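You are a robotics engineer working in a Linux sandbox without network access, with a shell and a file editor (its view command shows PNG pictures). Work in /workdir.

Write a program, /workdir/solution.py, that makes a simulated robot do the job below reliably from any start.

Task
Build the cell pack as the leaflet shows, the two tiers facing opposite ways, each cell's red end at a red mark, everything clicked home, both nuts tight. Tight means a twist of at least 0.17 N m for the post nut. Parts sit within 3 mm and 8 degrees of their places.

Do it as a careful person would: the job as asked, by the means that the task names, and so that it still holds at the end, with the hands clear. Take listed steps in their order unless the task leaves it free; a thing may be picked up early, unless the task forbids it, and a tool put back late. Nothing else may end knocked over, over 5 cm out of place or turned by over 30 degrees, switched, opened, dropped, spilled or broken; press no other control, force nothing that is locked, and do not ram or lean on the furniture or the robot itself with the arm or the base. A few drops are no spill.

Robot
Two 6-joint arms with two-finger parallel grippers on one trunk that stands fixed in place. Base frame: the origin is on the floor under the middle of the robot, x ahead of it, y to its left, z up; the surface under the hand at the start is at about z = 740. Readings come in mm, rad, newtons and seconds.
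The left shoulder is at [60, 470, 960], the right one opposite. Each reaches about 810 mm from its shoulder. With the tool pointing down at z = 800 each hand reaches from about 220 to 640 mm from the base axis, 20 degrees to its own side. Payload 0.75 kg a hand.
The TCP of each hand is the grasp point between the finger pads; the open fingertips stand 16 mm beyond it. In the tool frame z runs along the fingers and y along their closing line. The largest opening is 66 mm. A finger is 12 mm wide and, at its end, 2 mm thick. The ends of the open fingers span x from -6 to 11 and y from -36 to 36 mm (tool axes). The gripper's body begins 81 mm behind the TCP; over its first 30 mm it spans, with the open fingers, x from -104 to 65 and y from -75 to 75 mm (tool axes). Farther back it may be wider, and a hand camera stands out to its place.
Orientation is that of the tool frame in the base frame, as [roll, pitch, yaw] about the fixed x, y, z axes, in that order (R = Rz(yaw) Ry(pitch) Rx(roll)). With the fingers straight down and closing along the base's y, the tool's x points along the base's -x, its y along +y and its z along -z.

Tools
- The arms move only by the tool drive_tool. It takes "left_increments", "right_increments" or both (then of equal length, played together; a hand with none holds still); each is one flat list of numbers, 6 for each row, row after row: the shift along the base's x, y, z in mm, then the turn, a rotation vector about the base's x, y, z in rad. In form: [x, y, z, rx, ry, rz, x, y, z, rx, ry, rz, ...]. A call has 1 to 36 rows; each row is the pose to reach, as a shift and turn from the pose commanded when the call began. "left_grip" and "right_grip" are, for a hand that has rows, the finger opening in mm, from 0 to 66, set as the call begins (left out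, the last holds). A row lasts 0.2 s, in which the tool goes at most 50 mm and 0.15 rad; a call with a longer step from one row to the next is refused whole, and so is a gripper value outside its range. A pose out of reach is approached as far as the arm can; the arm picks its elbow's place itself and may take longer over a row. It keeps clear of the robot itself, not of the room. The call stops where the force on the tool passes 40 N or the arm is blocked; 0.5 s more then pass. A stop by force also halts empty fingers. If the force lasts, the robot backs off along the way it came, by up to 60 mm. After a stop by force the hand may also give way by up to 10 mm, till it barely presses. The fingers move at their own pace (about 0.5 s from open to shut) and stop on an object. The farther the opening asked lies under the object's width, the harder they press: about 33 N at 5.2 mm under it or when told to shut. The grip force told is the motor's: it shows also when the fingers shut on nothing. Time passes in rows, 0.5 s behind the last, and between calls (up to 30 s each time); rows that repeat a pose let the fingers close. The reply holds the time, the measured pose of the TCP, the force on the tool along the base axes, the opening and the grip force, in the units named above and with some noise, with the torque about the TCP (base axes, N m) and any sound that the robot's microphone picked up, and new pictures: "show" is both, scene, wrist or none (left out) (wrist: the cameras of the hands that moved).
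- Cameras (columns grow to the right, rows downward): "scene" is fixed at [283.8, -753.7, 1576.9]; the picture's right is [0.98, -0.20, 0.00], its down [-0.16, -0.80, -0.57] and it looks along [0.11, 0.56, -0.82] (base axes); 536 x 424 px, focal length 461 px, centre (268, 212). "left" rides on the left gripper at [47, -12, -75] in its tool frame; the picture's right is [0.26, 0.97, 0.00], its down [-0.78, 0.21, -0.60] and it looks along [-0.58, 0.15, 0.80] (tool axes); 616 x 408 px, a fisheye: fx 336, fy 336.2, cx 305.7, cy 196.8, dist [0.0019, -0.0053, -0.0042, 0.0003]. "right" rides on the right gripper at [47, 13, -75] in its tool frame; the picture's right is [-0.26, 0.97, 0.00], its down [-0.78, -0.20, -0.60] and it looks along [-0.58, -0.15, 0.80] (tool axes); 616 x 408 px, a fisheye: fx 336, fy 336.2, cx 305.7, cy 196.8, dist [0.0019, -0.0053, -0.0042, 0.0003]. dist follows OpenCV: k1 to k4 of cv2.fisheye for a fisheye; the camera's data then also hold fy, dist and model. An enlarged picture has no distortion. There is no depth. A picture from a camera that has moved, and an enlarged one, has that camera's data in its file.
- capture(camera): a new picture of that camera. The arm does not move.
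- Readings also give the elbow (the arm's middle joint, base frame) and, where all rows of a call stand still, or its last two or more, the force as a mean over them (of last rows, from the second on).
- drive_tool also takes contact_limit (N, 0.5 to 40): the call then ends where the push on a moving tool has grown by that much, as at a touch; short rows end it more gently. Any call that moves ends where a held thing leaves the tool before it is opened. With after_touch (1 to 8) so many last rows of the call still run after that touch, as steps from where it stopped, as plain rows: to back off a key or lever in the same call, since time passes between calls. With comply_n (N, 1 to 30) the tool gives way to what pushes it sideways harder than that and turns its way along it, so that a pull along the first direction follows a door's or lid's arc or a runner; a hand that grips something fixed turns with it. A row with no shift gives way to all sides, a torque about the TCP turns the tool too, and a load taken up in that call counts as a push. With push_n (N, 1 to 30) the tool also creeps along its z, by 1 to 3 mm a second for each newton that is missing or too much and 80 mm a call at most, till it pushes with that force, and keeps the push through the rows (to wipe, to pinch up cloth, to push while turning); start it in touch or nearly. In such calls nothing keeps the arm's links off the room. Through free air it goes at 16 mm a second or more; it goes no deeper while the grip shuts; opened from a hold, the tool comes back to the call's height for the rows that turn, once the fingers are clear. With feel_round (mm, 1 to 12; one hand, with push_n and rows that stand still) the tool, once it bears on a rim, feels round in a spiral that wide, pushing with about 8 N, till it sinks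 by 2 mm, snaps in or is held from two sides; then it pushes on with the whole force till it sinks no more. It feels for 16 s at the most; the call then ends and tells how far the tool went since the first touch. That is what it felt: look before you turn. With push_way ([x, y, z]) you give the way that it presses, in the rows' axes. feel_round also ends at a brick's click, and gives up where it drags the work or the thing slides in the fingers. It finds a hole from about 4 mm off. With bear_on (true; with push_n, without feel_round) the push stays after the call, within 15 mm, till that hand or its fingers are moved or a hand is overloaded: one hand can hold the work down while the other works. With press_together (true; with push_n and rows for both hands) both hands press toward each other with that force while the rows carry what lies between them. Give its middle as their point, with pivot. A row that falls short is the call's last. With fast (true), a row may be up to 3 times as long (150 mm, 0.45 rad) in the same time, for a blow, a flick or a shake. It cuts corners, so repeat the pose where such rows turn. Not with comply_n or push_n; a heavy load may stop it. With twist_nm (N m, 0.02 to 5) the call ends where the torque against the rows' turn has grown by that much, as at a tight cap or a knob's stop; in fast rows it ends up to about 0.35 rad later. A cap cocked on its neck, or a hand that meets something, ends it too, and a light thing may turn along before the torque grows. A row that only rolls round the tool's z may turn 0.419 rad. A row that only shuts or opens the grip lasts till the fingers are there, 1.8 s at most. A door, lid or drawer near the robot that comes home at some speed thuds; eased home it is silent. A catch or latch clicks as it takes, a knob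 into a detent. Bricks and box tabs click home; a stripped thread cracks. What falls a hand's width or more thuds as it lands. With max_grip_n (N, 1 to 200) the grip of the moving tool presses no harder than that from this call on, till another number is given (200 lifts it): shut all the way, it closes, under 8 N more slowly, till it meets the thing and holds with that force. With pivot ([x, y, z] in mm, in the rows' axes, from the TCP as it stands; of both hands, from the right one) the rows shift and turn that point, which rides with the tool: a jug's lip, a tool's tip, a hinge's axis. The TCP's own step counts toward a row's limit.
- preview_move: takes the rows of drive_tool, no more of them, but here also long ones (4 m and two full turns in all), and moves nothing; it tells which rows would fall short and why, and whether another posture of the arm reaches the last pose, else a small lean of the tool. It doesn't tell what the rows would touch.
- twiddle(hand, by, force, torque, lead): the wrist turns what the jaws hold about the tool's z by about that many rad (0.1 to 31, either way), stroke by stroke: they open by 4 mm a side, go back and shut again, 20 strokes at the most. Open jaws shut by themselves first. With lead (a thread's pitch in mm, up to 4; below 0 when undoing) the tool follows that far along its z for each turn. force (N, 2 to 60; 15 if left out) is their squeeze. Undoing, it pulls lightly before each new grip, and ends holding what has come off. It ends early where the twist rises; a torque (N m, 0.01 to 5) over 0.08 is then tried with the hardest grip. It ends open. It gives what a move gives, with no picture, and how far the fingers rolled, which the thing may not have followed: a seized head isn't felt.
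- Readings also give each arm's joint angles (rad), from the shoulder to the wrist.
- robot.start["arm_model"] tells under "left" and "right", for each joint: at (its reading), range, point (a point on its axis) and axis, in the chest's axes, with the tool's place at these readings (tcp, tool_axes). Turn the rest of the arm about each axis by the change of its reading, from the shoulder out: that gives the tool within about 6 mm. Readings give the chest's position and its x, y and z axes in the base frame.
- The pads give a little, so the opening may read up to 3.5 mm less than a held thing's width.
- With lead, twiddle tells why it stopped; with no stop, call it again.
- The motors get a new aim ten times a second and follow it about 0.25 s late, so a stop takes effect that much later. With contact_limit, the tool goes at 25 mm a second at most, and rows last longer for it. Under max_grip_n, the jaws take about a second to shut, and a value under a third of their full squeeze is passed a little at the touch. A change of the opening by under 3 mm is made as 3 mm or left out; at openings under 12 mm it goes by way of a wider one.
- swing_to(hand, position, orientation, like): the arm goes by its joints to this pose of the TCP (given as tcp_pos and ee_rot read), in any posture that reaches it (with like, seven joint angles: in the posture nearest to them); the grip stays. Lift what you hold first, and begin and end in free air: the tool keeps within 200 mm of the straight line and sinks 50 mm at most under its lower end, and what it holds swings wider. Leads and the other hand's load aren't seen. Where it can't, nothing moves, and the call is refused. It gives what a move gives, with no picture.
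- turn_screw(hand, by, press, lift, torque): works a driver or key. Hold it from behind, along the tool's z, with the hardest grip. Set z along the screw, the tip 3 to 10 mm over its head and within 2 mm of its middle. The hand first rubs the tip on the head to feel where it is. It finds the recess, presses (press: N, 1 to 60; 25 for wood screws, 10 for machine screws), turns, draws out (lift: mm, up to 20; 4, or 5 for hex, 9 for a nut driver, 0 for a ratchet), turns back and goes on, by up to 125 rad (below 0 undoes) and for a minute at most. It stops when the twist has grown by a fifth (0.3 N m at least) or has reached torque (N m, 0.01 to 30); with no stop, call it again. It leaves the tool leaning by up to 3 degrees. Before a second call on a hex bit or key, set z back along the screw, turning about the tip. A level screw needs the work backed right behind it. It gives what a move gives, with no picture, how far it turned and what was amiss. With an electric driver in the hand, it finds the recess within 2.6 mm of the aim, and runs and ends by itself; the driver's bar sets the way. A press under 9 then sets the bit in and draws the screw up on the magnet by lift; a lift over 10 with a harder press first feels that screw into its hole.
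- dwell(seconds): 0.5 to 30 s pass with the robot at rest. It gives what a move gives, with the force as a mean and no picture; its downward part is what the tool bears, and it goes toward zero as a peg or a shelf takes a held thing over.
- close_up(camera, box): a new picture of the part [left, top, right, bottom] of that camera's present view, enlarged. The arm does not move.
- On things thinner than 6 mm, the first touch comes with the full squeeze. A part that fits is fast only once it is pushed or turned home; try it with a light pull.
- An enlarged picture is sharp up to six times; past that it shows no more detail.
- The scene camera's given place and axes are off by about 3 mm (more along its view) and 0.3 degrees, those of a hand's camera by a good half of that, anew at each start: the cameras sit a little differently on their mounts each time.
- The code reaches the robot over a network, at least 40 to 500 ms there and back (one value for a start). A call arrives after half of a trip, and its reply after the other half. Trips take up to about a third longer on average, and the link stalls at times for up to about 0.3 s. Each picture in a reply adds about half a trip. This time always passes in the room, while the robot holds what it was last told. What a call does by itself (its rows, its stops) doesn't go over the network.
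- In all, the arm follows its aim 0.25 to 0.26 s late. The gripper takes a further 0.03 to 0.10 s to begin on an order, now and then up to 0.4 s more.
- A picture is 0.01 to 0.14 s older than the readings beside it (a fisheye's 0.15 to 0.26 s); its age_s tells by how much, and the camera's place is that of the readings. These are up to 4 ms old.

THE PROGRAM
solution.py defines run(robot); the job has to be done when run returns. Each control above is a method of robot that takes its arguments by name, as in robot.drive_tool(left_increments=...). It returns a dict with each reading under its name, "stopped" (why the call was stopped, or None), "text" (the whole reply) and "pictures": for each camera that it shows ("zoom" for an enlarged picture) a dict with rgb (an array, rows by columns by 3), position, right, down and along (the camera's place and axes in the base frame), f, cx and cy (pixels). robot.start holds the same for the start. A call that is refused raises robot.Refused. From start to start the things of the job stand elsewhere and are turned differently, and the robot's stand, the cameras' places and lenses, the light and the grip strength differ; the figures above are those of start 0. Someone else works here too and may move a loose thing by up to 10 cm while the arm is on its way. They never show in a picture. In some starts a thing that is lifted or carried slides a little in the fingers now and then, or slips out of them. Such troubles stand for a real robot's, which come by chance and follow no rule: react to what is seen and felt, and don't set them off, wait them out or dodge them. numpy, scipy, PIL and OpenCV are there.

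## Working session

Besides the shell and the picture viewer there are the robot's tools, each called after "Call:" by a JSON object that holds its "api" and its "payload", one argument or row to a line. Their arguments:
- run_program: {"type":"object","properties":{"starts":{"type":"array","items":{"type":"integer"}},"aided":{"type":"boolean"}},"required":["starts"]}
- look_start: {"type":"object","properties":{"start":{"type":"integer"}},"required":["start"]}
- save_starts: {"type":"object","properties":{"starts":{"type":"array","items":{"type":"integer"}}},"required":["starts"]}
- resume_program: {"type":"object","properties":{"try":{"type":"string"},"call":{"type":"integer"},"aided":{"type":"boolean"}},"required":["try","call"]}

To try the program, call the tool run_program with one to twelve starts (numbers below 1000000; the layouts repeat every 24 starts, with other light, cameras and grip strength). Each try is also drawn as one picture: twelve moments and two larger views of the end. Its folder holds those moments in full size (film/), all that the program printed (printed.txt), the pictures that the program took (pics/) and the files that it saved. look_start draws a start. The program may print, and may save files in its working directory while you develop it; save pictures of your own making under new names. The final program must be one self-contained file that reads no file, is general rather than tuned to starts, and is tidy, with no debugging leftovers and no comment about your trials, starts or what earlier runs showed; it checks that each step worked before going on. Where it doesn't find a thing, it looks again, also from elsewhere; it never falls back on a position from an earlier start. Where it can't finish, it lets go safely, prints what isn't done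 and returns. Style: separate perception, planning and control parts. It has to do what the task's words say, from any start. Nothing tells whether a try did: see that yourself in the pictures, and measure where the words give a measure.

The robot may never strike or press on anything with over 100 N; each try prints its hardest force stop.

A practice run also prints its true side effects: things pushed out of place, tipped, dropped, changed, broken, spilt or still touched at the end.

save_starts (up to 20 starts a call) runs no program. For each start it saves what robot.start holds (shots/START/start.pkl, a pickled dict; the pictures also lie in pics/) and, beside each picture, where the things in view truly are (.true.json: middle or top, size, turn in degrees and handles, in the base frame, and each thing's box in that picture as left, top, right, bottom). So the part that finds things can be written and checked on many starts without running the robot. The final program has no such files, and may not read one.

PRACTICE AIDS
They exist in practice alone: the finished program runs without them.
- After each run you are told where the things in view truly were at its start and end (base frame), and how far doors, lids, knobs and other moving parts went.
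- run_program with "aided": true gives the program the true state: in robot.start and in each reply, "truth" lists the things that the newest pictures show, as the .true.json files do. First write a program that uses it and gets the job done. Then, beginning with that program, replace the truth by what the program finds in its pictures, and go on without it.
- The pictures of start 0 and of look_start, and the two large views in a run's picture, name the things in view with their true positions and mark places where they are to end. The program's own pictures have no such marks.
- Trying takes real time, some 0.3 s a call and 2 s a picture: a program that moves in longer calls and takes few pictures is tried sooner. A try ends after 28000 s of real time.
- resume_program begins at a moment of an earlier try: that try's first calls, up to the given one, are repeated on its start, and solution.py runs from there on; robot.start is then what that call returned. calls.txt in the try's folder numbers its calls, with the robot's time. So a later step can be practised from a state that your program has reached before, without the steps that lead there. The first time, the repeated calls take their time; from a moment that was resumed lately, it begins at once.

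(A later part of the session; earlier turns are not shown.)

```bash
cd /workdir; cat src/a_geometry.py src/b_parts.py src/c_vision.py
```

```text
import numpy as np
import cv2
from scipy.spatial import ConvexHull
from scipy.spatial.transform import Rotation

# =====================================================================================
# Geometry: a pose is a 4 x 4 matrix, lengths are in mm, angles in rad
# =====================================================================================

EX, EY, EZ = np.eye(3)
DEG = np.pi / 180


def unit(v):
    return v / np.maximum(np.linalg.norm(v, axis=-1, keepdims=True), 1e-12)


def wrap(angle, period=2 * np.pi):
    return (angle + period / 2) % period - period / 2


def rot(vector):
    return cv2.Rodrigues(np.asarray(vector, float).copy())[0]


def rotvec(matrix):
    return Rotation.from_matrix(matrix).as_rotvec()


def pose(place=(0, 0, 0), turn=None):
    out = np.eye(4)
    out[:3, 3] = place
    if turn is not None:
        out[:3, :3] = turn
    return out


def shift(x=0.0, y=0.0, z=0.0):
    return pose((x, y, z))


def spin(vector):
    return pose(turn=rot(vector))


def flat(x, y, z, yaw):
    return pose((x, y, z), rot(EZ * yaw))


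def inv(a):
    return pose(-a[:3, :3].T @ a[:3, 3], a[:3, :3].T)


def apply(a, points):
    return np.asarray(points, float) @ a[:3, :3].T + a[:3, 3]


def nudge(a, step):
    """The pose shifted by step[:3] and turned by step[3:] about its own origin, in the outer axes."""
    return pose(a[:3, 3] + step[:3], rot(step[3:]) @ a[:3, :3])


def between(a, b):
    """The step with which nudge takes a to b."""
    return np.r_[b[:3, 3] - a[:3, 3], rotvec(b[:3, :3] @ a[:3, :3].T)]


def heading(v):
    return float(np.arctan2(v[1], v[0]))


class Solid:
    """A convex body of one colour: its face planes and its edges."""

    def __init__(self, points, colour, traced=True):
        points = np.asarray(points, float)
        hull = ConvexHull(points)
        self.colour, self.traced = colour, traced
        self.points = points[hull.vertices]
        _, first = np.unique(hull.equations.round(4) + 0.0, axis=0, return_index=True)
        self.planes = hull.equations[first]
        self.middle = (self.points.min(0) + self.points.max(0)) / 2
        self.radius = np.linalg.norm(self.points - self.middle, axis=1).max()
        edges = []
        for i, (corners, others) in enumerate(zip(hull.simplices, hull.neighbors)):
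            for k, j in enumerate(others):
                if j > i and hull.equations[i, :3] @ hull.equations[j, :3] < 0.9999:
                    a, b = np.delete(corners, k)
                    edges.append([points[a], points[b], hull.equations[i, :3], hull.equations[j, :3]])
        self.edges = np.array(edges)

    def hit(self, origin, rays):
        """The distance along each ray to the body (inf for a miss) and the normal there."""
        rate = rays @ self.planes[:, :3].T
        rate[np.abs(rate) < 1e-9] = 1e-9
        when = -(self.planes[:, :3] @ origin + self.planes[:, 3]) / rate
        entries = np.where(rate < 0, when, -np.inf)
        enter, leave = entries.max(1), np.where(rate > 0, when, np.inf).min(1)
        return np.where((enter < leave) & (enter > 0), enter, np.inf), self.planes[entries.argmax(1), :3]

    def distance(self, points):
        """A lower bound of each point's distance from the body, negative inside."""
        return (points @ self.planes[:, :3].T + self.planes[:, 3]).max(-1)


def corners(xs, ys, zs):
    return np.array([(x, y, z) for x in xs for y in ys for z in zs], float)


def box(xs, ys, zs, colour, bevel=0.0, traced=True):
    points = corners(xs, ys, zs)
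    if bevel:
        inward = bevel * np.sign(points.mean(0) - points)
        points = np.vstack([points + inward * keep for keep in 1 - np.eye(3)])
    return Solid(points, colour, traced)


def rod(middle, axis, radius, span, colour, sides=24, traced=True):
    """A cylinder along one of the axes (0, 1 or 2)."""
    angles = np.arange(sides) * 2 * np.pi / sides
    radius *= 2 / (1 + np.cos(np.pi / sides))
    ring = np.array([(end, radius * np.cos(a), radius * np.sin(a)) for end in span for a in angles])
    return Solid(np.roll(ring, axis, axis=1) + middle, colour, traced)


def around(middle, size):
    return middle - size / 2, middle + size / 2


# =====================================================================================
# The parts. The pack's frame has its origin under the middle between the posts, x away
# from the robot, y along the posts' line and z up.
# =====================================================================================

WHITE, RED, YELLOW, GREEN = (230, 230, 230), (210, 40, 40), (230, 190, 30), (40, 160, 70)
TEAL, BRASS, STEEL, SLATE = (30, 160, 170), (190, 140, 30), (170, 170, 170), (75, 78, 92)
DARK, BLACK, GROUND, FINGER = (45, 45, 50), (15, 15, 15), (150, 150, 150), (1, 2, 3)

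MAT_Z, TABLE_Z = 750.0, 740.0
BAYS = (-73.5, -46.5, -19.5, 19.5, 46.5, 73.5)
PLATE, TIER, BAY_FLOOR = 4.0, 22.6, 2.9
POST_Y, POST_TOP = 99.0, 64.0
CELL_RADIUS, CELL_LENGTH = 9.15, 65.0
DECK_TOP, BLOCK_TOP, SOCKET_TOP = 5.0, 18.9, 16.0
SOCKET_AT = (-28.0, -56.0)


def mark(xs, ys, z, colour):
    return box(xs, ys, (z, z + 0.05), colour)


def tray_shape(z):
    """One tier of bays with its red marks at +x."""
    top, floor = z + TIER, z + BAY_FLOOR
    solids = [box((-44, 44), (-87, 87), (z, floor), WHITE), box((-34, 34), (-4.9, 4.9), (z, top - 0.3), WHITE)]
    for side in (-1, 1):
        wall = ((44, z), (44, top), (34.8, top), (32.9, top - 3.1), (32.9, z))
        solids.append(Solid([(side * x, y, h) for x, h in wall for y in (-87, 87)], WHITE))
        solids.append(box((-16, 16), (side * 87, side * 111), (z, top), WHITE))
    divider = ((9.6, z), (9.6, z + 11.9), (11.6, z + 14.5), (13.5, z + 14.5), (13.5, z))
    for y in BAYS:
        solids += [Solid([(x, y + side * d, h) for d, h in divider for x in (-32.9, 32.9)], WHITE) for side in (-1, 1)]
        solids += [mark((35.5, 43.4), around(y, 22), top, RED), box((44, 44.05), around(y, 22), (z + 7.6, z + 20.8), RED),
                   mark(around(20, 15), around(y, 4), floor, RED), mark(around(20, 4), around(y, 15), floor, RED)]
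    return solids


def deck_shape():
    solids = [box((-44, 44), (-110.5, 110.5), (0, DECK_TOP), SLATE), box((-8, 8), (-38, 38), (DECK_TOP, BLOCK_TOP), DARK),
              mark((-24, -15), (-31, -7), DECK_TOP, GREEN), mark((-24, -15), (7, 31), DECK_TOP, YELLOW),
              box((16.1, 40), (-70, 70), (DECK_TOP, 6.4), GREEN),
              box(around(SOCKET_AT[0], 12.1), around(SOCKET_AT[1], 19.1), (DECK_TOP, SOCKET_TOP), YELLOW)]
    solids += [box(around(27.5, 10.8), around(y, 9.9), (6.4, 8.5), DARK) for y in (-55, -40, -10, 25, 40, 55)]
    for side in (-1, 1):
        solids.append(rod((0, side * 98.7, 0), 2, 4.1, (DECK_TOP, DECK_TOP + 0.05), BLACK))
        solids.append(mark(around(0, 5.7), around(side * 19, 27.7), BLOCK_TOP, BLACK))
    return solids


POSTS = [rod((0, side * POST_Y, 0), 2, 2.9, (PLATE, POST_TOP - 1), STEEL, 12) for side in (-1, 1)]
BASE = tray_shape(PLATE) + POSTS + [box((-56.3, 49.7), (-118, 118), (0, PLATE), DARK),
                                    box((-55.8, -46), (41, 69), (PLATE, 15), YELLOW)]
HOLDER = tray_shape(0) + [rod((0, side * POST_Y, 0), 2, 3.9, (TIER, TIER + 0.05), BLACK) for side in (-1, 1)]
DECK = deck_shape()


# =====================================================================================
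# Perception: pictures, and fitting the parts' shapes to them
# =====================================================================================

class Picture:
    """One picture with its lens, the best known pose of its `camera`, and the `screens` that hide a part of it."""

    def __init__(self, data):
        self.rgb, self.screens = data['rgb'], []
        self.height, self.width = self.rgb.shape[:2]
        self.focal = np.array([data['f'], data.get('fy', data['f'])], float)
        self.centre = np.array([data['cx'], data['cy']], float) - 0.5
        self.dist = np.array(data['dist']) if data.get('model') == 'fisheye' else None
        axes = np.array([data['right'], data['down'], data['along']]).T
        self.camera = pose(data['position'], Rotation.from_matrix(axes).as_matrix())
        self._channels = None

    def _bent(self, angle):
        return angle * np.polyval(np.r_[self.dist[::-1], 1], angle ** 2)

    def project(self, points):
        """Pixels of points that are given in the camera's frame."""
        if self.dist is None:
            return points[..., :2] / np.maximum(points[..., 2:], 1e-3) * self.focal + self.centre
        off = np.maximum(np.linalg.norm(points[..., :2], axis=-1, keepdims=True), 1e-9)
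        angle = np.minimum(np.arctan2(off, points[..., 2:]), 1.5)
        return points[..., :2] / off * self._bent(angle) * self.focal + self.centre

    def rays(self, pixels):
        """Unit rays through pixels, in the camera's frame."""
        plane = (np.asarray(pixels, float) - self.centre) / self.focal
        if self.dist is None:
            return unit(np.concatenate([plane, np.ones_like(plane[..., :1])], -1))
        bent = np.maximum(np.linalg.norm(plane, axis=-1, keepdims=True), 1e-9)
        angle = bent
        for _ in range(4):
            angle = angle + bent - self._bent(angle)
        return np.concatenate([plane / bent * np.sin(angle), np.cos(angle)], -1)

    def pixels(self, points):
        return self.project(apply(inv(self.camera), points))

    def on_level(self, pixels, z):
        """Where the rays through pixels meet the level z."""
        rays = self.rays(pixels) @ self.camera[:3, :3].T
        return self.camera[:3, 3] + rays * (z - self.camera[2, 3]) / np.minimum(rays[..., 2:], -1e-3)

    def inside(self, pixels, border=0):
        return ((pixels >= border) & (pixels <= np.array([self.width, self.height]) - 1 - border)).all(-1)

    @property
    def channels(self):
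        """Brightness, red against green, and yellow against blue."""
        if self._channels is None:
            self._channels = opponent(cv2.GaussianBlur(self.rgb.astype(np.float32), (0, 0), 0.7))
        return self._channels

    def sample(self, pixels, layers=None):
        flat_pixels = np.ascontiguousarray(pixels.reshape(len(pixels), -1, 2), np.float32)
        values = cv2.remap(self.channels if layers is None else layers, flat_pixels, None, cv2.INTER_LINEAR,
                           borderMode=cv2.BORDER_REPLICATE)
        return values.reshape(pixels.shape[:-1] + (-1,))

    def clear(self, pixels):
        """Whether pixels lie in the picture and beside the screens."""
        rays = self.rays(pixels.reshape(-1, 2))
        return self.inside(pixels) & np.isinf(cast(self.screens, rays)[0]).reshape(pixels.shape[:-1])


def opponent(rgb):
    r, g, b = np.moveaxis(np.asarray(rgb, np.float32), -1, 0)
    return np.stack([(r + g + b) / 3, r - g, (r + g) / 2 - b], -1)


def ramp(value, zero, one):
    return np.clip((value - zero) / (one - zero), 0, 1)


def tints(rgb):
    """How red, gold, green and teal each pixel is, from 0 to 1."""
    hue, saturation, value = cv2.split(cv2.cvtColor(np.asarray(rgb, np.float32) / 255, cv2.COLOR_RGB2HSV))
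    wood = 0.25 * ramp(hue, 50, 42)
    return ramp(value, 0.1, 0.18)[..., None] * np.stack([
        ramp(np.abs(wrap(hue + 3, 360)), 24, 16) * ramp(saturation, 0.2, 0.4),
        ramp(np.abs(hue - 51), 17, 12) * ramp(saturation - wood, 0.25, 0.4),
        ramp(np.abs(hue - 134), 32, 22) * ramp(saturation, 0.12, 0.3),
        ramp(np.abs(hue - 184), 18, 12) * ramp(saturation, 0.25, 0.42)], -1).astype(np.float32)


def cast(bodies, rays):
    """For rays from the camera: the depth, colour and normal of the nearest of (solids, pose) pairs."""
    depth = np.full(len(rays), np.inf)
    colour = np.tile(np.array(GROUND, float), (len(rays), 1))
    normal = np.zeros((len(rays), 3))
    for solids, place in bodies:
        origin, local = inv(place)[:3, 3], rays @ place[:3, :3]
        for solid in solids:
            towards = solid.middle - origin
            near = np.flatnonzero(towards @ towards - (local @ towards) ** 2 < solid.radius ** 2)
            if len(near):
                far, facing = solid.hit(origin, local[near])
                nearer = far < depth[near]
                chosen = near[nearer]
                depth[chosen], colour[chosen] = far[nearer], solid.colour
                normal[chosen] = facing[nearer] @ place[:3, :3].T
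    return depth, colour, normal


def visible_edges(picture, solids, place, others=(), spacing=7.0):
    """Points on the edges of a shape that show in a picture.

    `place` and the poses in `others` are in the camera's frame. Returns the points (shape's frame),
    the edges' normals in the picture and the change of colour that is expected across them.
    """
    edges = np.concatenate([solid.edges for solid in solids if solid.traced])
    sight = edges[:, 0] - inv(place)[:3, 3]
    front = np.einsum('ij,ikj->ik', sight, edges[:, 2:]) < 0
    sharp = np.einsum('ij,ij->i', edges[:, 2], edges[:, 3]) < 0.5
    edges = edges[(front[:, 0] != front[:, 1]) | (sharp & front[:, 0])]
    ends = apply(place, edges[:, :2])
    length = np.linalg.norm(np.diff(picture.project(ends), axis=1)[:, 0], axis=1)
    counts = np.where((length > 2.5) & (ends[:, :, 2].min(1) > 5), np.clip(length / spacing, 1, 60), 0).astype(int)
    which = np.repeat(np.arange(len(edges)), counts)
    part = (np.arange(len(which)) - np.repeat(np.cumsum(counts) - counts, counts) + 0.5) / counts[which]
    along = edges[which, 1] - edges[which, 0]
    points = edges[which, 0] + along * part[:, None]
    pixels = picture.project(apply(place, points))
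    keep = picture.inside(pixels, 4)
    points, pixels, along = points[keep], pixels[keep], along[keep]
    tangent = unit(picture.project(apply(place, points + 0.1 * unit(along))) - pixels)
    normal = np.stack([-tangent[:, 1], tangent[:, 0]], 1)
    probes = np.concatenate([pixels + side * normal for side in (-0.8, 0.8, -3, 3)])
    depth, colour, facing = (v.reshape((4, len(points)) + v.shape[1:])
                             for v in cast([(solids, place), *others], picture.rays(probes)))
    own = np.linalg.norm(apply(place, points), axis=1)
    change = opponent(colour[1]) - opponent(colour[0])
    distinct = (np.abs(change).sum(1) > 1) | (np.einsum('ij,ij->i', facing[0], facing[1]) < 0.7)
    hidden = (colour == FINGER).all(2).any(0) | (np.maximum(depth[0], depth[1]) < own - 1) \
        | (np.abs(depth[:2] - own).min(0) > 0.012 * own + 1)
    keep = distinct & ~hidden
    return points[keep], normal[keep], change[keep]


def match_edges(picture, pixels, normal, change, reach):
    """How far along its normal each edge point really lies (pixels), and how clearly it shows (0 to 1)."""
    steps = np.arange(-np.ceil(reach) - 2, np.ceil(reach) + 3)
    tangent = np.stack([normal[:, 1], -normal[:, 0]], 1)
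    grid = pixels[:, None, None] + steps[:, None, None] * normal[:, None, None] \
        + np.array([-2, 0, 2])[:, None] * tangent[:, None, None]
    profile = picture.sample(grid).mean(2)
    slope = (profile[:, 2:] - profile[:, :-2]) / 2
    tinted = np.linalg.norm(change[:, 1:], axis=1) > 45
    signed = np.abs(change[:, 0]) > 70
    by_light = np.where(signed[:, None], slope[..., 0] * np.sign(change[:, :1]), np.abs(slope[..., 0]))
    by_light = by_light - np.linalg.norm(slope[..., 1:], axis=-1)
    strength = np.where(tinted[:, None], np.einsum('ijk,ik->ij', slope[..., 1:], unit(change[:, 1:])), by_light)
    left, middle, right = strength[:, :-2], strength[:, 1:-1], strength[:, 2:]
    clarity = np.where((middle >= left) & (middle > right) & (middle > 1.5), middle / (middle + 8), 0)
    best = (clarity * np.exp(-0.7 * (steps[2:-2] / reach) ** 2)).argmax(1)
    left, middle, right, clarity = (v[np.arange(len(best)), best] for v in (left, middle, right, clarity))
    offset = steps[2:-2][best] + 0.5 * (left - right) / np.minimum(left - 2 * middle + right, -1e-6)
    return np.where(clarity > 0, offset, 0), clarity, tinted


class Fit:
    """A fitted pose, how much of the expected outline was found, and the pose's information matrix."""

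    def __init__(self, place, share=0.0, count=0, information=None):
        self.place, self.share, self.count = place, share, count
        self.information = np.zeros((6, 6)) if information is None else information


def fit_shape(pictures, solids, place, spread, others=(), reach=4.0, spacing=7.0):
    """Move a shape till its edges lie on those in the pictures.

    `spread` is how far the guess `place` may be off (six standard deviations), `reach` how far the
    search for edges begins (mm).
    """
    guess, prior = place, np.diag(1 / np.square(spread))
    result = Fit(place)
    for stage in (1.0, 0.7, 0.4, 0.2, 0.1):
        found = []
        for picture in pictures:
            view = inv(picture.camera)
            points, normal, change = visible_edges(picture, solids, view @ place,
                                                   [(s, view @ p) for s, p in others] + picture.screens, spacing)
            if len(points):
                seen = apply(view @ place, points)
                scale = picture.focal[0] / np.median(np.linalg.norm(seen, axis=1))
                pixels, limit = picture.project(seen), max(2.5, reach * stage * scale)
                offset, clarity, tinted = match_edges(picture, pixels, normal, change, limit)
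                found.append((picture, points, normal, (pixels * normal).sum(1) + offset,
                              clarity * np.where(tinted, 1, 0.4), np.where(tinted, 1, 0.4), limit))
        if not found:
            return Fit(guess)
        for inner in range(4):
            matrix, vector, good, total, count = np.zeros((6, 6)), np.zeros(6), 0.0, 0.0, 0
            for picture, points, normal, target, weight, worth, limit in found:
                world = apply(place, points)
                pixels = picture.pixels(world)
                rate = np.stack([((picture.pixels(world + 0.01 * e) - pixels) * normal).sum(1) for e in np.eye(3)], 1)
                rate = np.hstack([rate, np.cross(world - place[:3, 3], rate)]) / 0.01
                miss = target - (pixels * normal).sum(1)
                trust = weight / (1 + (miss / max(0.8, limit / (2 + inner))) ** 2) ** 2 / 4
                matrix += rate.T @ (rate * trust[:, None])
                vector += rate.T @ (trust * miss)
                close = (np.abs(miss) < 1.5) & (weight > 0)
                good, total, count = good + worth[close].sum(), total + worth.sum(), count + int(close.sum())
            place = nudge(place, np.linalg.solve(matrix + prior, vector + prior @ between(place, guess)))
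        result = Fit(place, good / total, count, matrix)
    return result


def search_shape(picture, solids, place, level, size, reach, yaws, step):
    """Slide and turn a shape on its level till its colours match the picture's best. Returns the match and the pose.

    `size` is half the shape's extent and `reach` how far it may slide (both along x and y).
    """
    def grid(half):
        xs, ys = (np.arange(-n, n + 1) * step for n in np.ceil(np.array(half) / step))
        return np.stack(np.broadcast_arrays(xs[:, None] + place[0, 3], ys + place[1, 3], level), -1)

    def looks(rgb, known):
        light = rgb.mean(-1)
        light = (light - np.median(light[known])) / 250 if known.any() else 0 * light
        return (np.dstack([tints(rgb), light]) * known[..., None]).astype(np.float32)

    def correlate(a, b):
        return sum(cv2.matchTemplate(a[..., k], b[..., k], cv2.TM_CCORR) for k in range(a.shape[2]))

    view, window = inv(picture.camera), grid(size)
    pixels = picture.pixels(grid(np.add(size, reach)))
    known = picture.clear(pixels)
    seen = looks(picture.sample(pixels, picture.rgb).astype(np.float32), known)
    energy = correlate((seen ** 2).sum(-1, keepdims=True), np.ones(window.shape[:2] + (1,), np.float32))
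    rays, best = unit(apply(view, window).reshape(-1, 3)), (-1.0, place)
    for yaw in yaws:
        turned = nudge(place, np.r_[0, 0, 0, 0, 0, yaw])
        drawn = looks(cast([(solids, view @ turned)], rays)[1].reshape(window.shape), np.ones(window.shape[:2], bool))
        match = correlate(seen, drawn) / np.sqrt((np.maximum(energy, 0) + 0.3 * (drawn ** 2).sum()) * (drawn ** 2).sum() + 1e-6)
        at = np.unravel_index(match.argmax(), match.shape)
        if match[at] > best[0]:
            best = float(match[at]), shift(*((at - (np.array(match.shape) - 1) / 2) * step)) @ turned
    return best
```

```bash
cd /workdir; cat src/d_arm.py src/h_control.py
```

```text
# =====================================================================================
# The robot: its hands' shape, its arms' kinematics and how their readings err
# =====================================================================================

TIP = np.array([3.6, 0.0, 16.2])
WIDEST = 66.0
DOWN = np.diag([-1.0, 1.0, -1.0])
UPPER_ARM, FOREARM, HAND_LENGTH = np.array([59.55, 0.0, 300.0]), 300.0, 199.7
JOINT_LOW = np.array([-3.054, -1.815, 0.45, -3.054, 0.2, -3.054])
JOINT_HIGH = np.array([3.054, 1.221, 3.106, 3.054, 2.199, 3.054])

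# An arm's errors and their usual sizes: joint offsets, sag under gravity, link lengths,
# the shift and tilt of its stand, the shift and turn of its camera.
OFFSETS, SAG, STRETCH, STAND, MOUNT = slice(0, 6), slice(6, 10), slice(10, 12), slice(12, 17), slice(17, 23)
ERROR_SIZES = np.r_[[2 * DEG] * 6, [0.6 * DEG] * 4, 2, 2, 3, 3, 3, [0.5 * DEG] * 2, [1.2] * 3, [0.2 * DEG] * 3]


def finger_points(side, gap, depths):
    """The corners of a finger's sections at some distances behind its tip, in the tool's frame."""
    return np.array([(x, side * (gap / 2 + y), TIP[2] - d) for d in depths
                     for x in (8.7 + 0.19 * d, -1.4 - 0.354 * d) for y in (0.1 * d - 0.2, min(1.3 + 0.46 * d, 27))])


def fingertip_shape(gap):
    solids = [Solid(finger_points(side, gap, (0, 42)), BLACK) for side in (-1, 1)]
    for solid in solids:
        solid.edges = solid.edges[solid.edges[:, :2, 2].max(1) > 0]
    return solids


def finger_shape(gap):
    """What the fingers hide from the hand's camera."""
    return [Solid(points, FINGER, traced=False) for side in (-1, 1)
            for points in (finger_points(side, gap, (0, 56, 85)),
                           corners((0, 32), side * (gap / 2 + np.array([5, 28])), (-46, -80)))]


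def turns(axis, angles):
    """Rotation matrices about one of the axes (0, 1 or 2), for an array of angles."""
    out = np.zeros(np.shape(angles) + (3, 3))
    a, b = (axis + 1) % 3, (axis + 2) % 3
    out[..., axis, axis] = 1
    out[..., a, a] = out[..., b, b] = np.cos(angles)
    out[..., b, a] = np.sin(angles)
    out[..., a, b] = -out[..., b, a]
    return out


def poses(places, rotations):
    out = np.zeros(np.broadcast_shapes(np.shape(places)[:-1], np.shape(rotations)[:-2]) + (4, 4))
    out[..., :3, :3], out[..., :3, 3], out[..., 3, 3] = rotations, places, 1
    return out


class Arm:
    """One arm's kinematics. Joint angles are as read; all methods take arrays of them or of poses."""

    def __init__(self, side, given_mount):
        self.side, self.sign, self.given_mount = side, 1 if side == 'left' else -1, given_mount
        self.shoulder = np.array([60.0, 470.0 * self.sign, 960.0])
        self.errors = np.zeros(len(ERROR_SIZES))

    def chain(self, q, stretch=np.zeros(2)):
        """The tool's pose, and a point on each joint's axis and that axis."""
        swivel = turns(2, q[..., 0])
        upper, fore = swivel @ turns(1, q[..., 1]), swivel @ turns(1, q[..., 1] + q[..., 2])
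        twisted = fore @ turns(2, q[..., 3])
        tool = twisted @ turns(1, q[..., 4]) @ turns(2, q[..., 5])
        elbow = self.shoulder + upper @ UPPER_ARM + upper[..., 2] * stretch[..., :1]
        wrist = elbow + fore[..., 2] * (FOREARM + stretch[..., 1:])
        shoulder = np.broadcast_to(self.shoulder, elbow.shape)
        return (poses(wrist + tool[..., 2] * HAND_LENGTH, tool),
                np.stack([shoulder, shoulder, elbow, wrist, wrist, wrist], -2),
                np.stack([swivel[..., 2], swivel[..., 1], swivel[..., 1], fore[..., 2], twisted[..., 1], tool[..., 2]], -2))

    def read_pose(self, q):
        return self.chain(q)[0]

    def loads(self, q):
        """How hard gravity turns each joint, in units of the hand's weight at a forearm's length."""
        tool, points, axes = self.chain(q)
        masses = ((tool[..., :3, 3] - 100 * tool[..., :3, 2], 1.0, 5), (points[..., 3, :], 0.8, 2), (points[..., 2, :], 1.0, 1))
        levers = np.cross(-EZ, axes)
        return sum(weight * (levers * (at[..., None, :] - points)).sum(-1) * (np.arange(6) <= last)
                   for at, weight, last in masses) / FOREARM

    def true_pose(self, q, errors=None):
        errors = self.errors if errors is None else errors
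        bent = q + errors[..., OFFSETS]
        bent[..., 1:5] += errors[..., SAG] * self.loads(q)[..., 1:5]
        stand = errors[..., STAND]
        lean = turns(0, stand[..., 3]) @ turns(1, stand[..., 4])
        return poses(stand[..., :3] + self.shoulder - lean @ self.shoulder, lean) @ self.chain(bent, errors[..., STRETCH])[0]

    def mount(self, errors=None):
        """The camera's true pose in the tool's frame."""
        off = (self.errors if errors is None else errors)[..., MOUNT]
        return self.given_mount @ poses(off[..., :3], turns(0, off[..., 3]) @ turns(1, off[..., 4]) @ turns(2, off[..., 5]))

    def read_joints(self, tools):
        """The joint angles at which the tool reads as given; a pose beyond reach gives a straight arm."""
        wrist = tools[..., :3, 3] - HAND_LENGTH * tools[..., :3, 2] - self.shoulder
        upper, crook = np.linalg.norm(UPPER_ARM), np.arctan2(UPPER_ARM[0], UPPER_ARM[2])
        bend = np.arccos(np.clip(((wrist ** 2).sum(-1) - upper ** 2 - FOREARM ** 2) / (2 * upper * FOREARM), -1, 1))
        swivel = np.arctan2(wrist[..., 1], wrist[..., 0])
        lift = np.arctan2(np.hypot(wrist[..., 0], wrist[..., 1]), wrist[..., 2]) - crook \
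            - np.arctan2(FOREARM * np.sin(bend), upper + FOREARM * np.cos(bend))
        m = turns(1, -(lift + bend + crook)) @ turns(2, -swivel) @ tools[..., :3, :3]
        return np.stack([swivel, lift, bend + crook, np.arctan2(m[..., 1, 2], m[..., 0, 2]),
                         np.arccos(np.clip(m[..., 2, 2], -1, 1)), np.arctan2(m[..., 2, 1], -m[..., 2, 0])], -1)

    def joints(self, tools, rounds=3):
        """The joint angles to be read when the tool truly is at the given poses."""
        q = self.read_joints(tools)
        for _ in range(rounds):
            q = self.read_joints(self.read_pose(q) @ np.linalg.inv(self.true_pose(q)) @ tools)
        return q

    def slack(self, q):
        """The least distance of a joint from the end of its useful range."""
        return np.minimum(q - JOINT_LOW, JOINT_HIGH - q).min(-1)

    def rates(self, q, points):
        """How points that ride with the tool move with each joint: points by joints by 3, in mm for each rad."""
        tool, origins, axes = self.chain(q)
        return np.cross(axes, apply(tool, points)[:, None] - origins)


class Calibration:
    """Estimates the arms' errors together with the places of the level parts that their cameras have seen."""

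    def __init__(self, arms):
        self.arms, self.places, self.guesses, self.sightings = arms, [], [], []

    def add_place(self, guess):
        self.places.append(guess)
        self.guesses.append(guess)
        return len(self.places) - 1

    def add_sighting(self, arm, q, camera, fit, index):
        """A fit of the part at place `index`, or with neither q nor index of the arm's own fingertips."""
        floor = np.diag(np.square([0.05] * 3 + [0.05 * DEG] * 3 if q is None else [0.3] * 3 + [0.15 * DEG] * 3))
        weight = np.linalg.inv(np.linalg.inv(6 * fit.information + 1e-6 * np.eye(6)) + floor)
        self.sightings.append((arm, q, inv(camera) @ fit.place, weight, index))

    def solve(self, rounds=3):
        count = len(ERROR_SIZES)
        probes = np.vstack([np.zeros(count), np.diag(ERROR_SIZES) * 0.01])
        first = count * len(self.arms)
        sizes = np.r_[np.tile(ERROR_SIZES, len(self.arms)), np.tile([40, 40, 10 * DEG], len(self.places))]
        for _ in range(rounds):
            state = np.concatenate([arm.errors for arm in self.arms]
                                   + [between(g, p)[[0, 1, 5]] for g, p in zip(self.guesses, self.places)])
            matrix, vector, misses = np.diag(1 / sizes ** 2), -state / sizes ** 2, []
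            for arm, q, seen, weight, index in self.sightings:
                errors = arm.errors + probes
                found = arm.mount(errors) @ seen if q is None else arm.true_pose(q, errors) @ arm.mount(errors) @ seen
                turned = found[1:, :3, :3] @ found[0, :3, :3].T
                rate = np.zeros((6, len(sizes)))
                at = count * self.arms.index(arm)
                rate[:, at:at + count] = np.vstack([(found[1:, :3, 3] - found[0, :3, 3]).T,
                                                    turned[:, (2, 0, 1), (1, 2, 0)].T]) / (ERROR_SIZES * 0.01)
                if index is not None:
                    rate[(0, 1, 5), first + 3 * index + np.arange(3)] = -1
                miss = between(found[0], np.eye(4) if index is None else self.places[index])
                misses.append(miss @ weight @ miss)
                trusted = rate.T @ weight / (1 + misses[-1] / 15)
                matrix += trusted @ rate
                vector += trusted @ miss
            step = np.linalg.solve(matrix, vector)
            for k, arm in enumerate(self.arms):
                arm.errors = arm.errors + step[count * k:count * (k + 1)]
            self.places = [nudge(p, np.r_[x, y, 0, 0, 0, yaw]) for p, (x, y, yaw) in zip(self.places, step[first:].reshape(-1, 3))]
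        return misses


# =====================================================================================
# Control
# =====================================================================================

ROW_SHIFT, ROW_TURN, MOST_ROWS = 40.0, 0.135, 34
# How far a joint's aim leads it (rad): for each unit of its load, while it slides, and at most while it sticks.
DROOP = np.array([0, -6.2, -2, -4, -4, 0]) / 1000
SLIDING = np.array([2.5, 17, 6, 2, 2, 2]) / 1000
STICKING = np.array([3.5, 19, 8, 6, 5.5, 7]) / 1000
STIFFNESS = np.array([240, 240, 230, 40, 40, 40])


class Link:
    """Passes calls to the robot and keeps the newest of each reading."""

    def __init__(self, robot):
        self.robot, self.reply = robot, dict(robot.start)

    def call(self, tool, **arguments):
        self.reply.update(getattr(self.robot, tool)(**arguments))
        return self.reply


class Hand:
    """Moves one arm along paths of joint angles, making up for the joints' friction, and takes its pictures."""

    def __init__(self, link, side):
        self.link, self.side = link, side
        self.lens = Picture(link.reply['pictures'][side])
        self.arm, self.mounts = Arm(side, inv(self.reading) @ self.lens.camera), 1
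        self.aim, self.aim_known = self.balance(self.q), False

    def read(self, name):
        return self.link.reply[f'{self.side}_{name}']

    @property
    def reading(self):
        return pose(self.read('tcp_pos'), Rotation.from_euler('xyz', self.read('ee_rot')).as_matrix())

    @property
    def q(self):
        return self.arm.read_joints(self.reading)

    @property
    def tool(self):
        return self.arm.true_pose(self.q)

    @property
    def gap(self):
        return self.read('finger_gap')

    def command(self, aims, grip=None, **options):
        """Send the motors through joint aims, one for each row or as many more as the rows' limits need."""
        rows, last = [], self.aim
        for aim in aims:
            step = between(*self.arm.read_pose(np.array([last, aim])))
            count = int(max(np.linalg.norm(step[:3]) / ROW_SHIFT, np.linalg.norm(step[3:]) / ROW_TURN)) + 1
            rows += list(np.linspace(last, aim, count + 1)[1:])
            last = aim
        if grip is not None:
            options[f'{self.side}_grip'] = float(grip)
        heard = ''
        while rows:
            start = self.arm.read_pose(self.aim)
            steps = [between(start, p) for p in self.arm.read_pose(np.array(rows[:MOST_ROWS]))]
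            count = next((k for k, step in enumerate(steps) if np.linalg.norm(step[3:]) > 2.9), len(steps))
            reply = self.link.call('drive_tool', **{f'{self.side}_increments': np.ravel(steps[:count]).tolist()}, **options)
            heard += reply['text']
            if reply['stopped']:
                self.aim, self.aim_known = self.balance(self.q), False
                break
            self.aim, rows = rows[count - 1], rows[count:]
        return heard

    def balance(self, q):
        """The aim at which the motors just bear the arm's weight."""
        return q + DROOP * self.arm.loads(q)

    def anchor(self):
        """Make the motors' aim known again, by a swing on the spot."""
        if not self.aim_known:
            self.aim, self.aim_known = self.balance(self.q), True
            tool, signs = self.arm.read_pose(self.aim), np.where([1, 0, 0, 1, 0, 1], -self.arm.sign, 1)
            self.link.call('swing_to', hand=self.side, position=tool[:3, 3].tolist(), like=np.insert(self.aim * signs, 2, 0).tolist(),
                           orientation=Rotation.from_matrix(tool[:3, :3]).as_euler('xyz').tolist())

    def follow(self, path, rest=0, **options):
        """Go through joint angles, one for each row."""
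        at, way, aims = self.q, np.zeros(6), []
        for q in path:
            moves = np.abs(q - at) > 0.001
            way, at = np.where(moves, np.sign(q - at), way), np.where(moves, q, at)
            aims.append(self.balance(q) + way * SLIDING)
        self.way = way
        return self.command(aims + aims[-1:] * rest, **options)

    def creep(self, goal, points, share=0.75, rows=2):
        """Lean on the joints, too gently for them to jump, so that points on the tool drift towards a goal pose's."""
        q = self.q
        miss = (apply(goal, points) - apply(self.tool, points)) * [1, 1, 0.3]
        rates = self.arm.rates(q, points) * [1, 1, 0.3]
        wanted = np.einsum('pjk,pk->j', rates, miss) / np.maximum(np.sqrt((rates ** 2).sum((0, 2)) * len(points)), 60)
        self.command([self.balance(q) + share * STICKING * np.clip(wanted / 0.3, -1, 1)] * rows)

    def picture(self, point=None, radius=None):
        """A new picture of the hand's camera: the whole, or the enlarged part round a point."""
        if point is None:
            self.command([self.aim], show='wrist')
            picture = Picture(self.link.reply['pictures'][self.side])
            self.mounts += 1
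            self.arm.given_mount = nudge(self.arm.given_mount,
                                         between(self.arm.given_mount, inv(self.reading) @ picture.camera) / self.mounts)
        else:
            seen = apply(inv(self.tool @ self.arm.mount()), point)
            half = np.clip(self.lens.focal[0] * radius / np.linalg.norm(seen), 40, self.lens.height / 2)
            middle = np.clip(self.lens.project(seen), half, np.array([self.lens.width, self.lens.height]) - half)
            frame = [int(v) for v in np.r_[middle - half, middle + half]]
            picture = Picture(self.link.call('close_up', camera=self.side, box=frame)['pictures']['zoom'])
        picture.arm, picture.q = self.arm, self.arm.read_joints(picture.camera @ inv(self.arm.given_mount))
        picture.camera = self.arm.true_pose(picture.q) @ self.arm.mount()
        picture.screens = [(finger_shape(self.gap), inv(self.arm.mount()))]
        return picture
```

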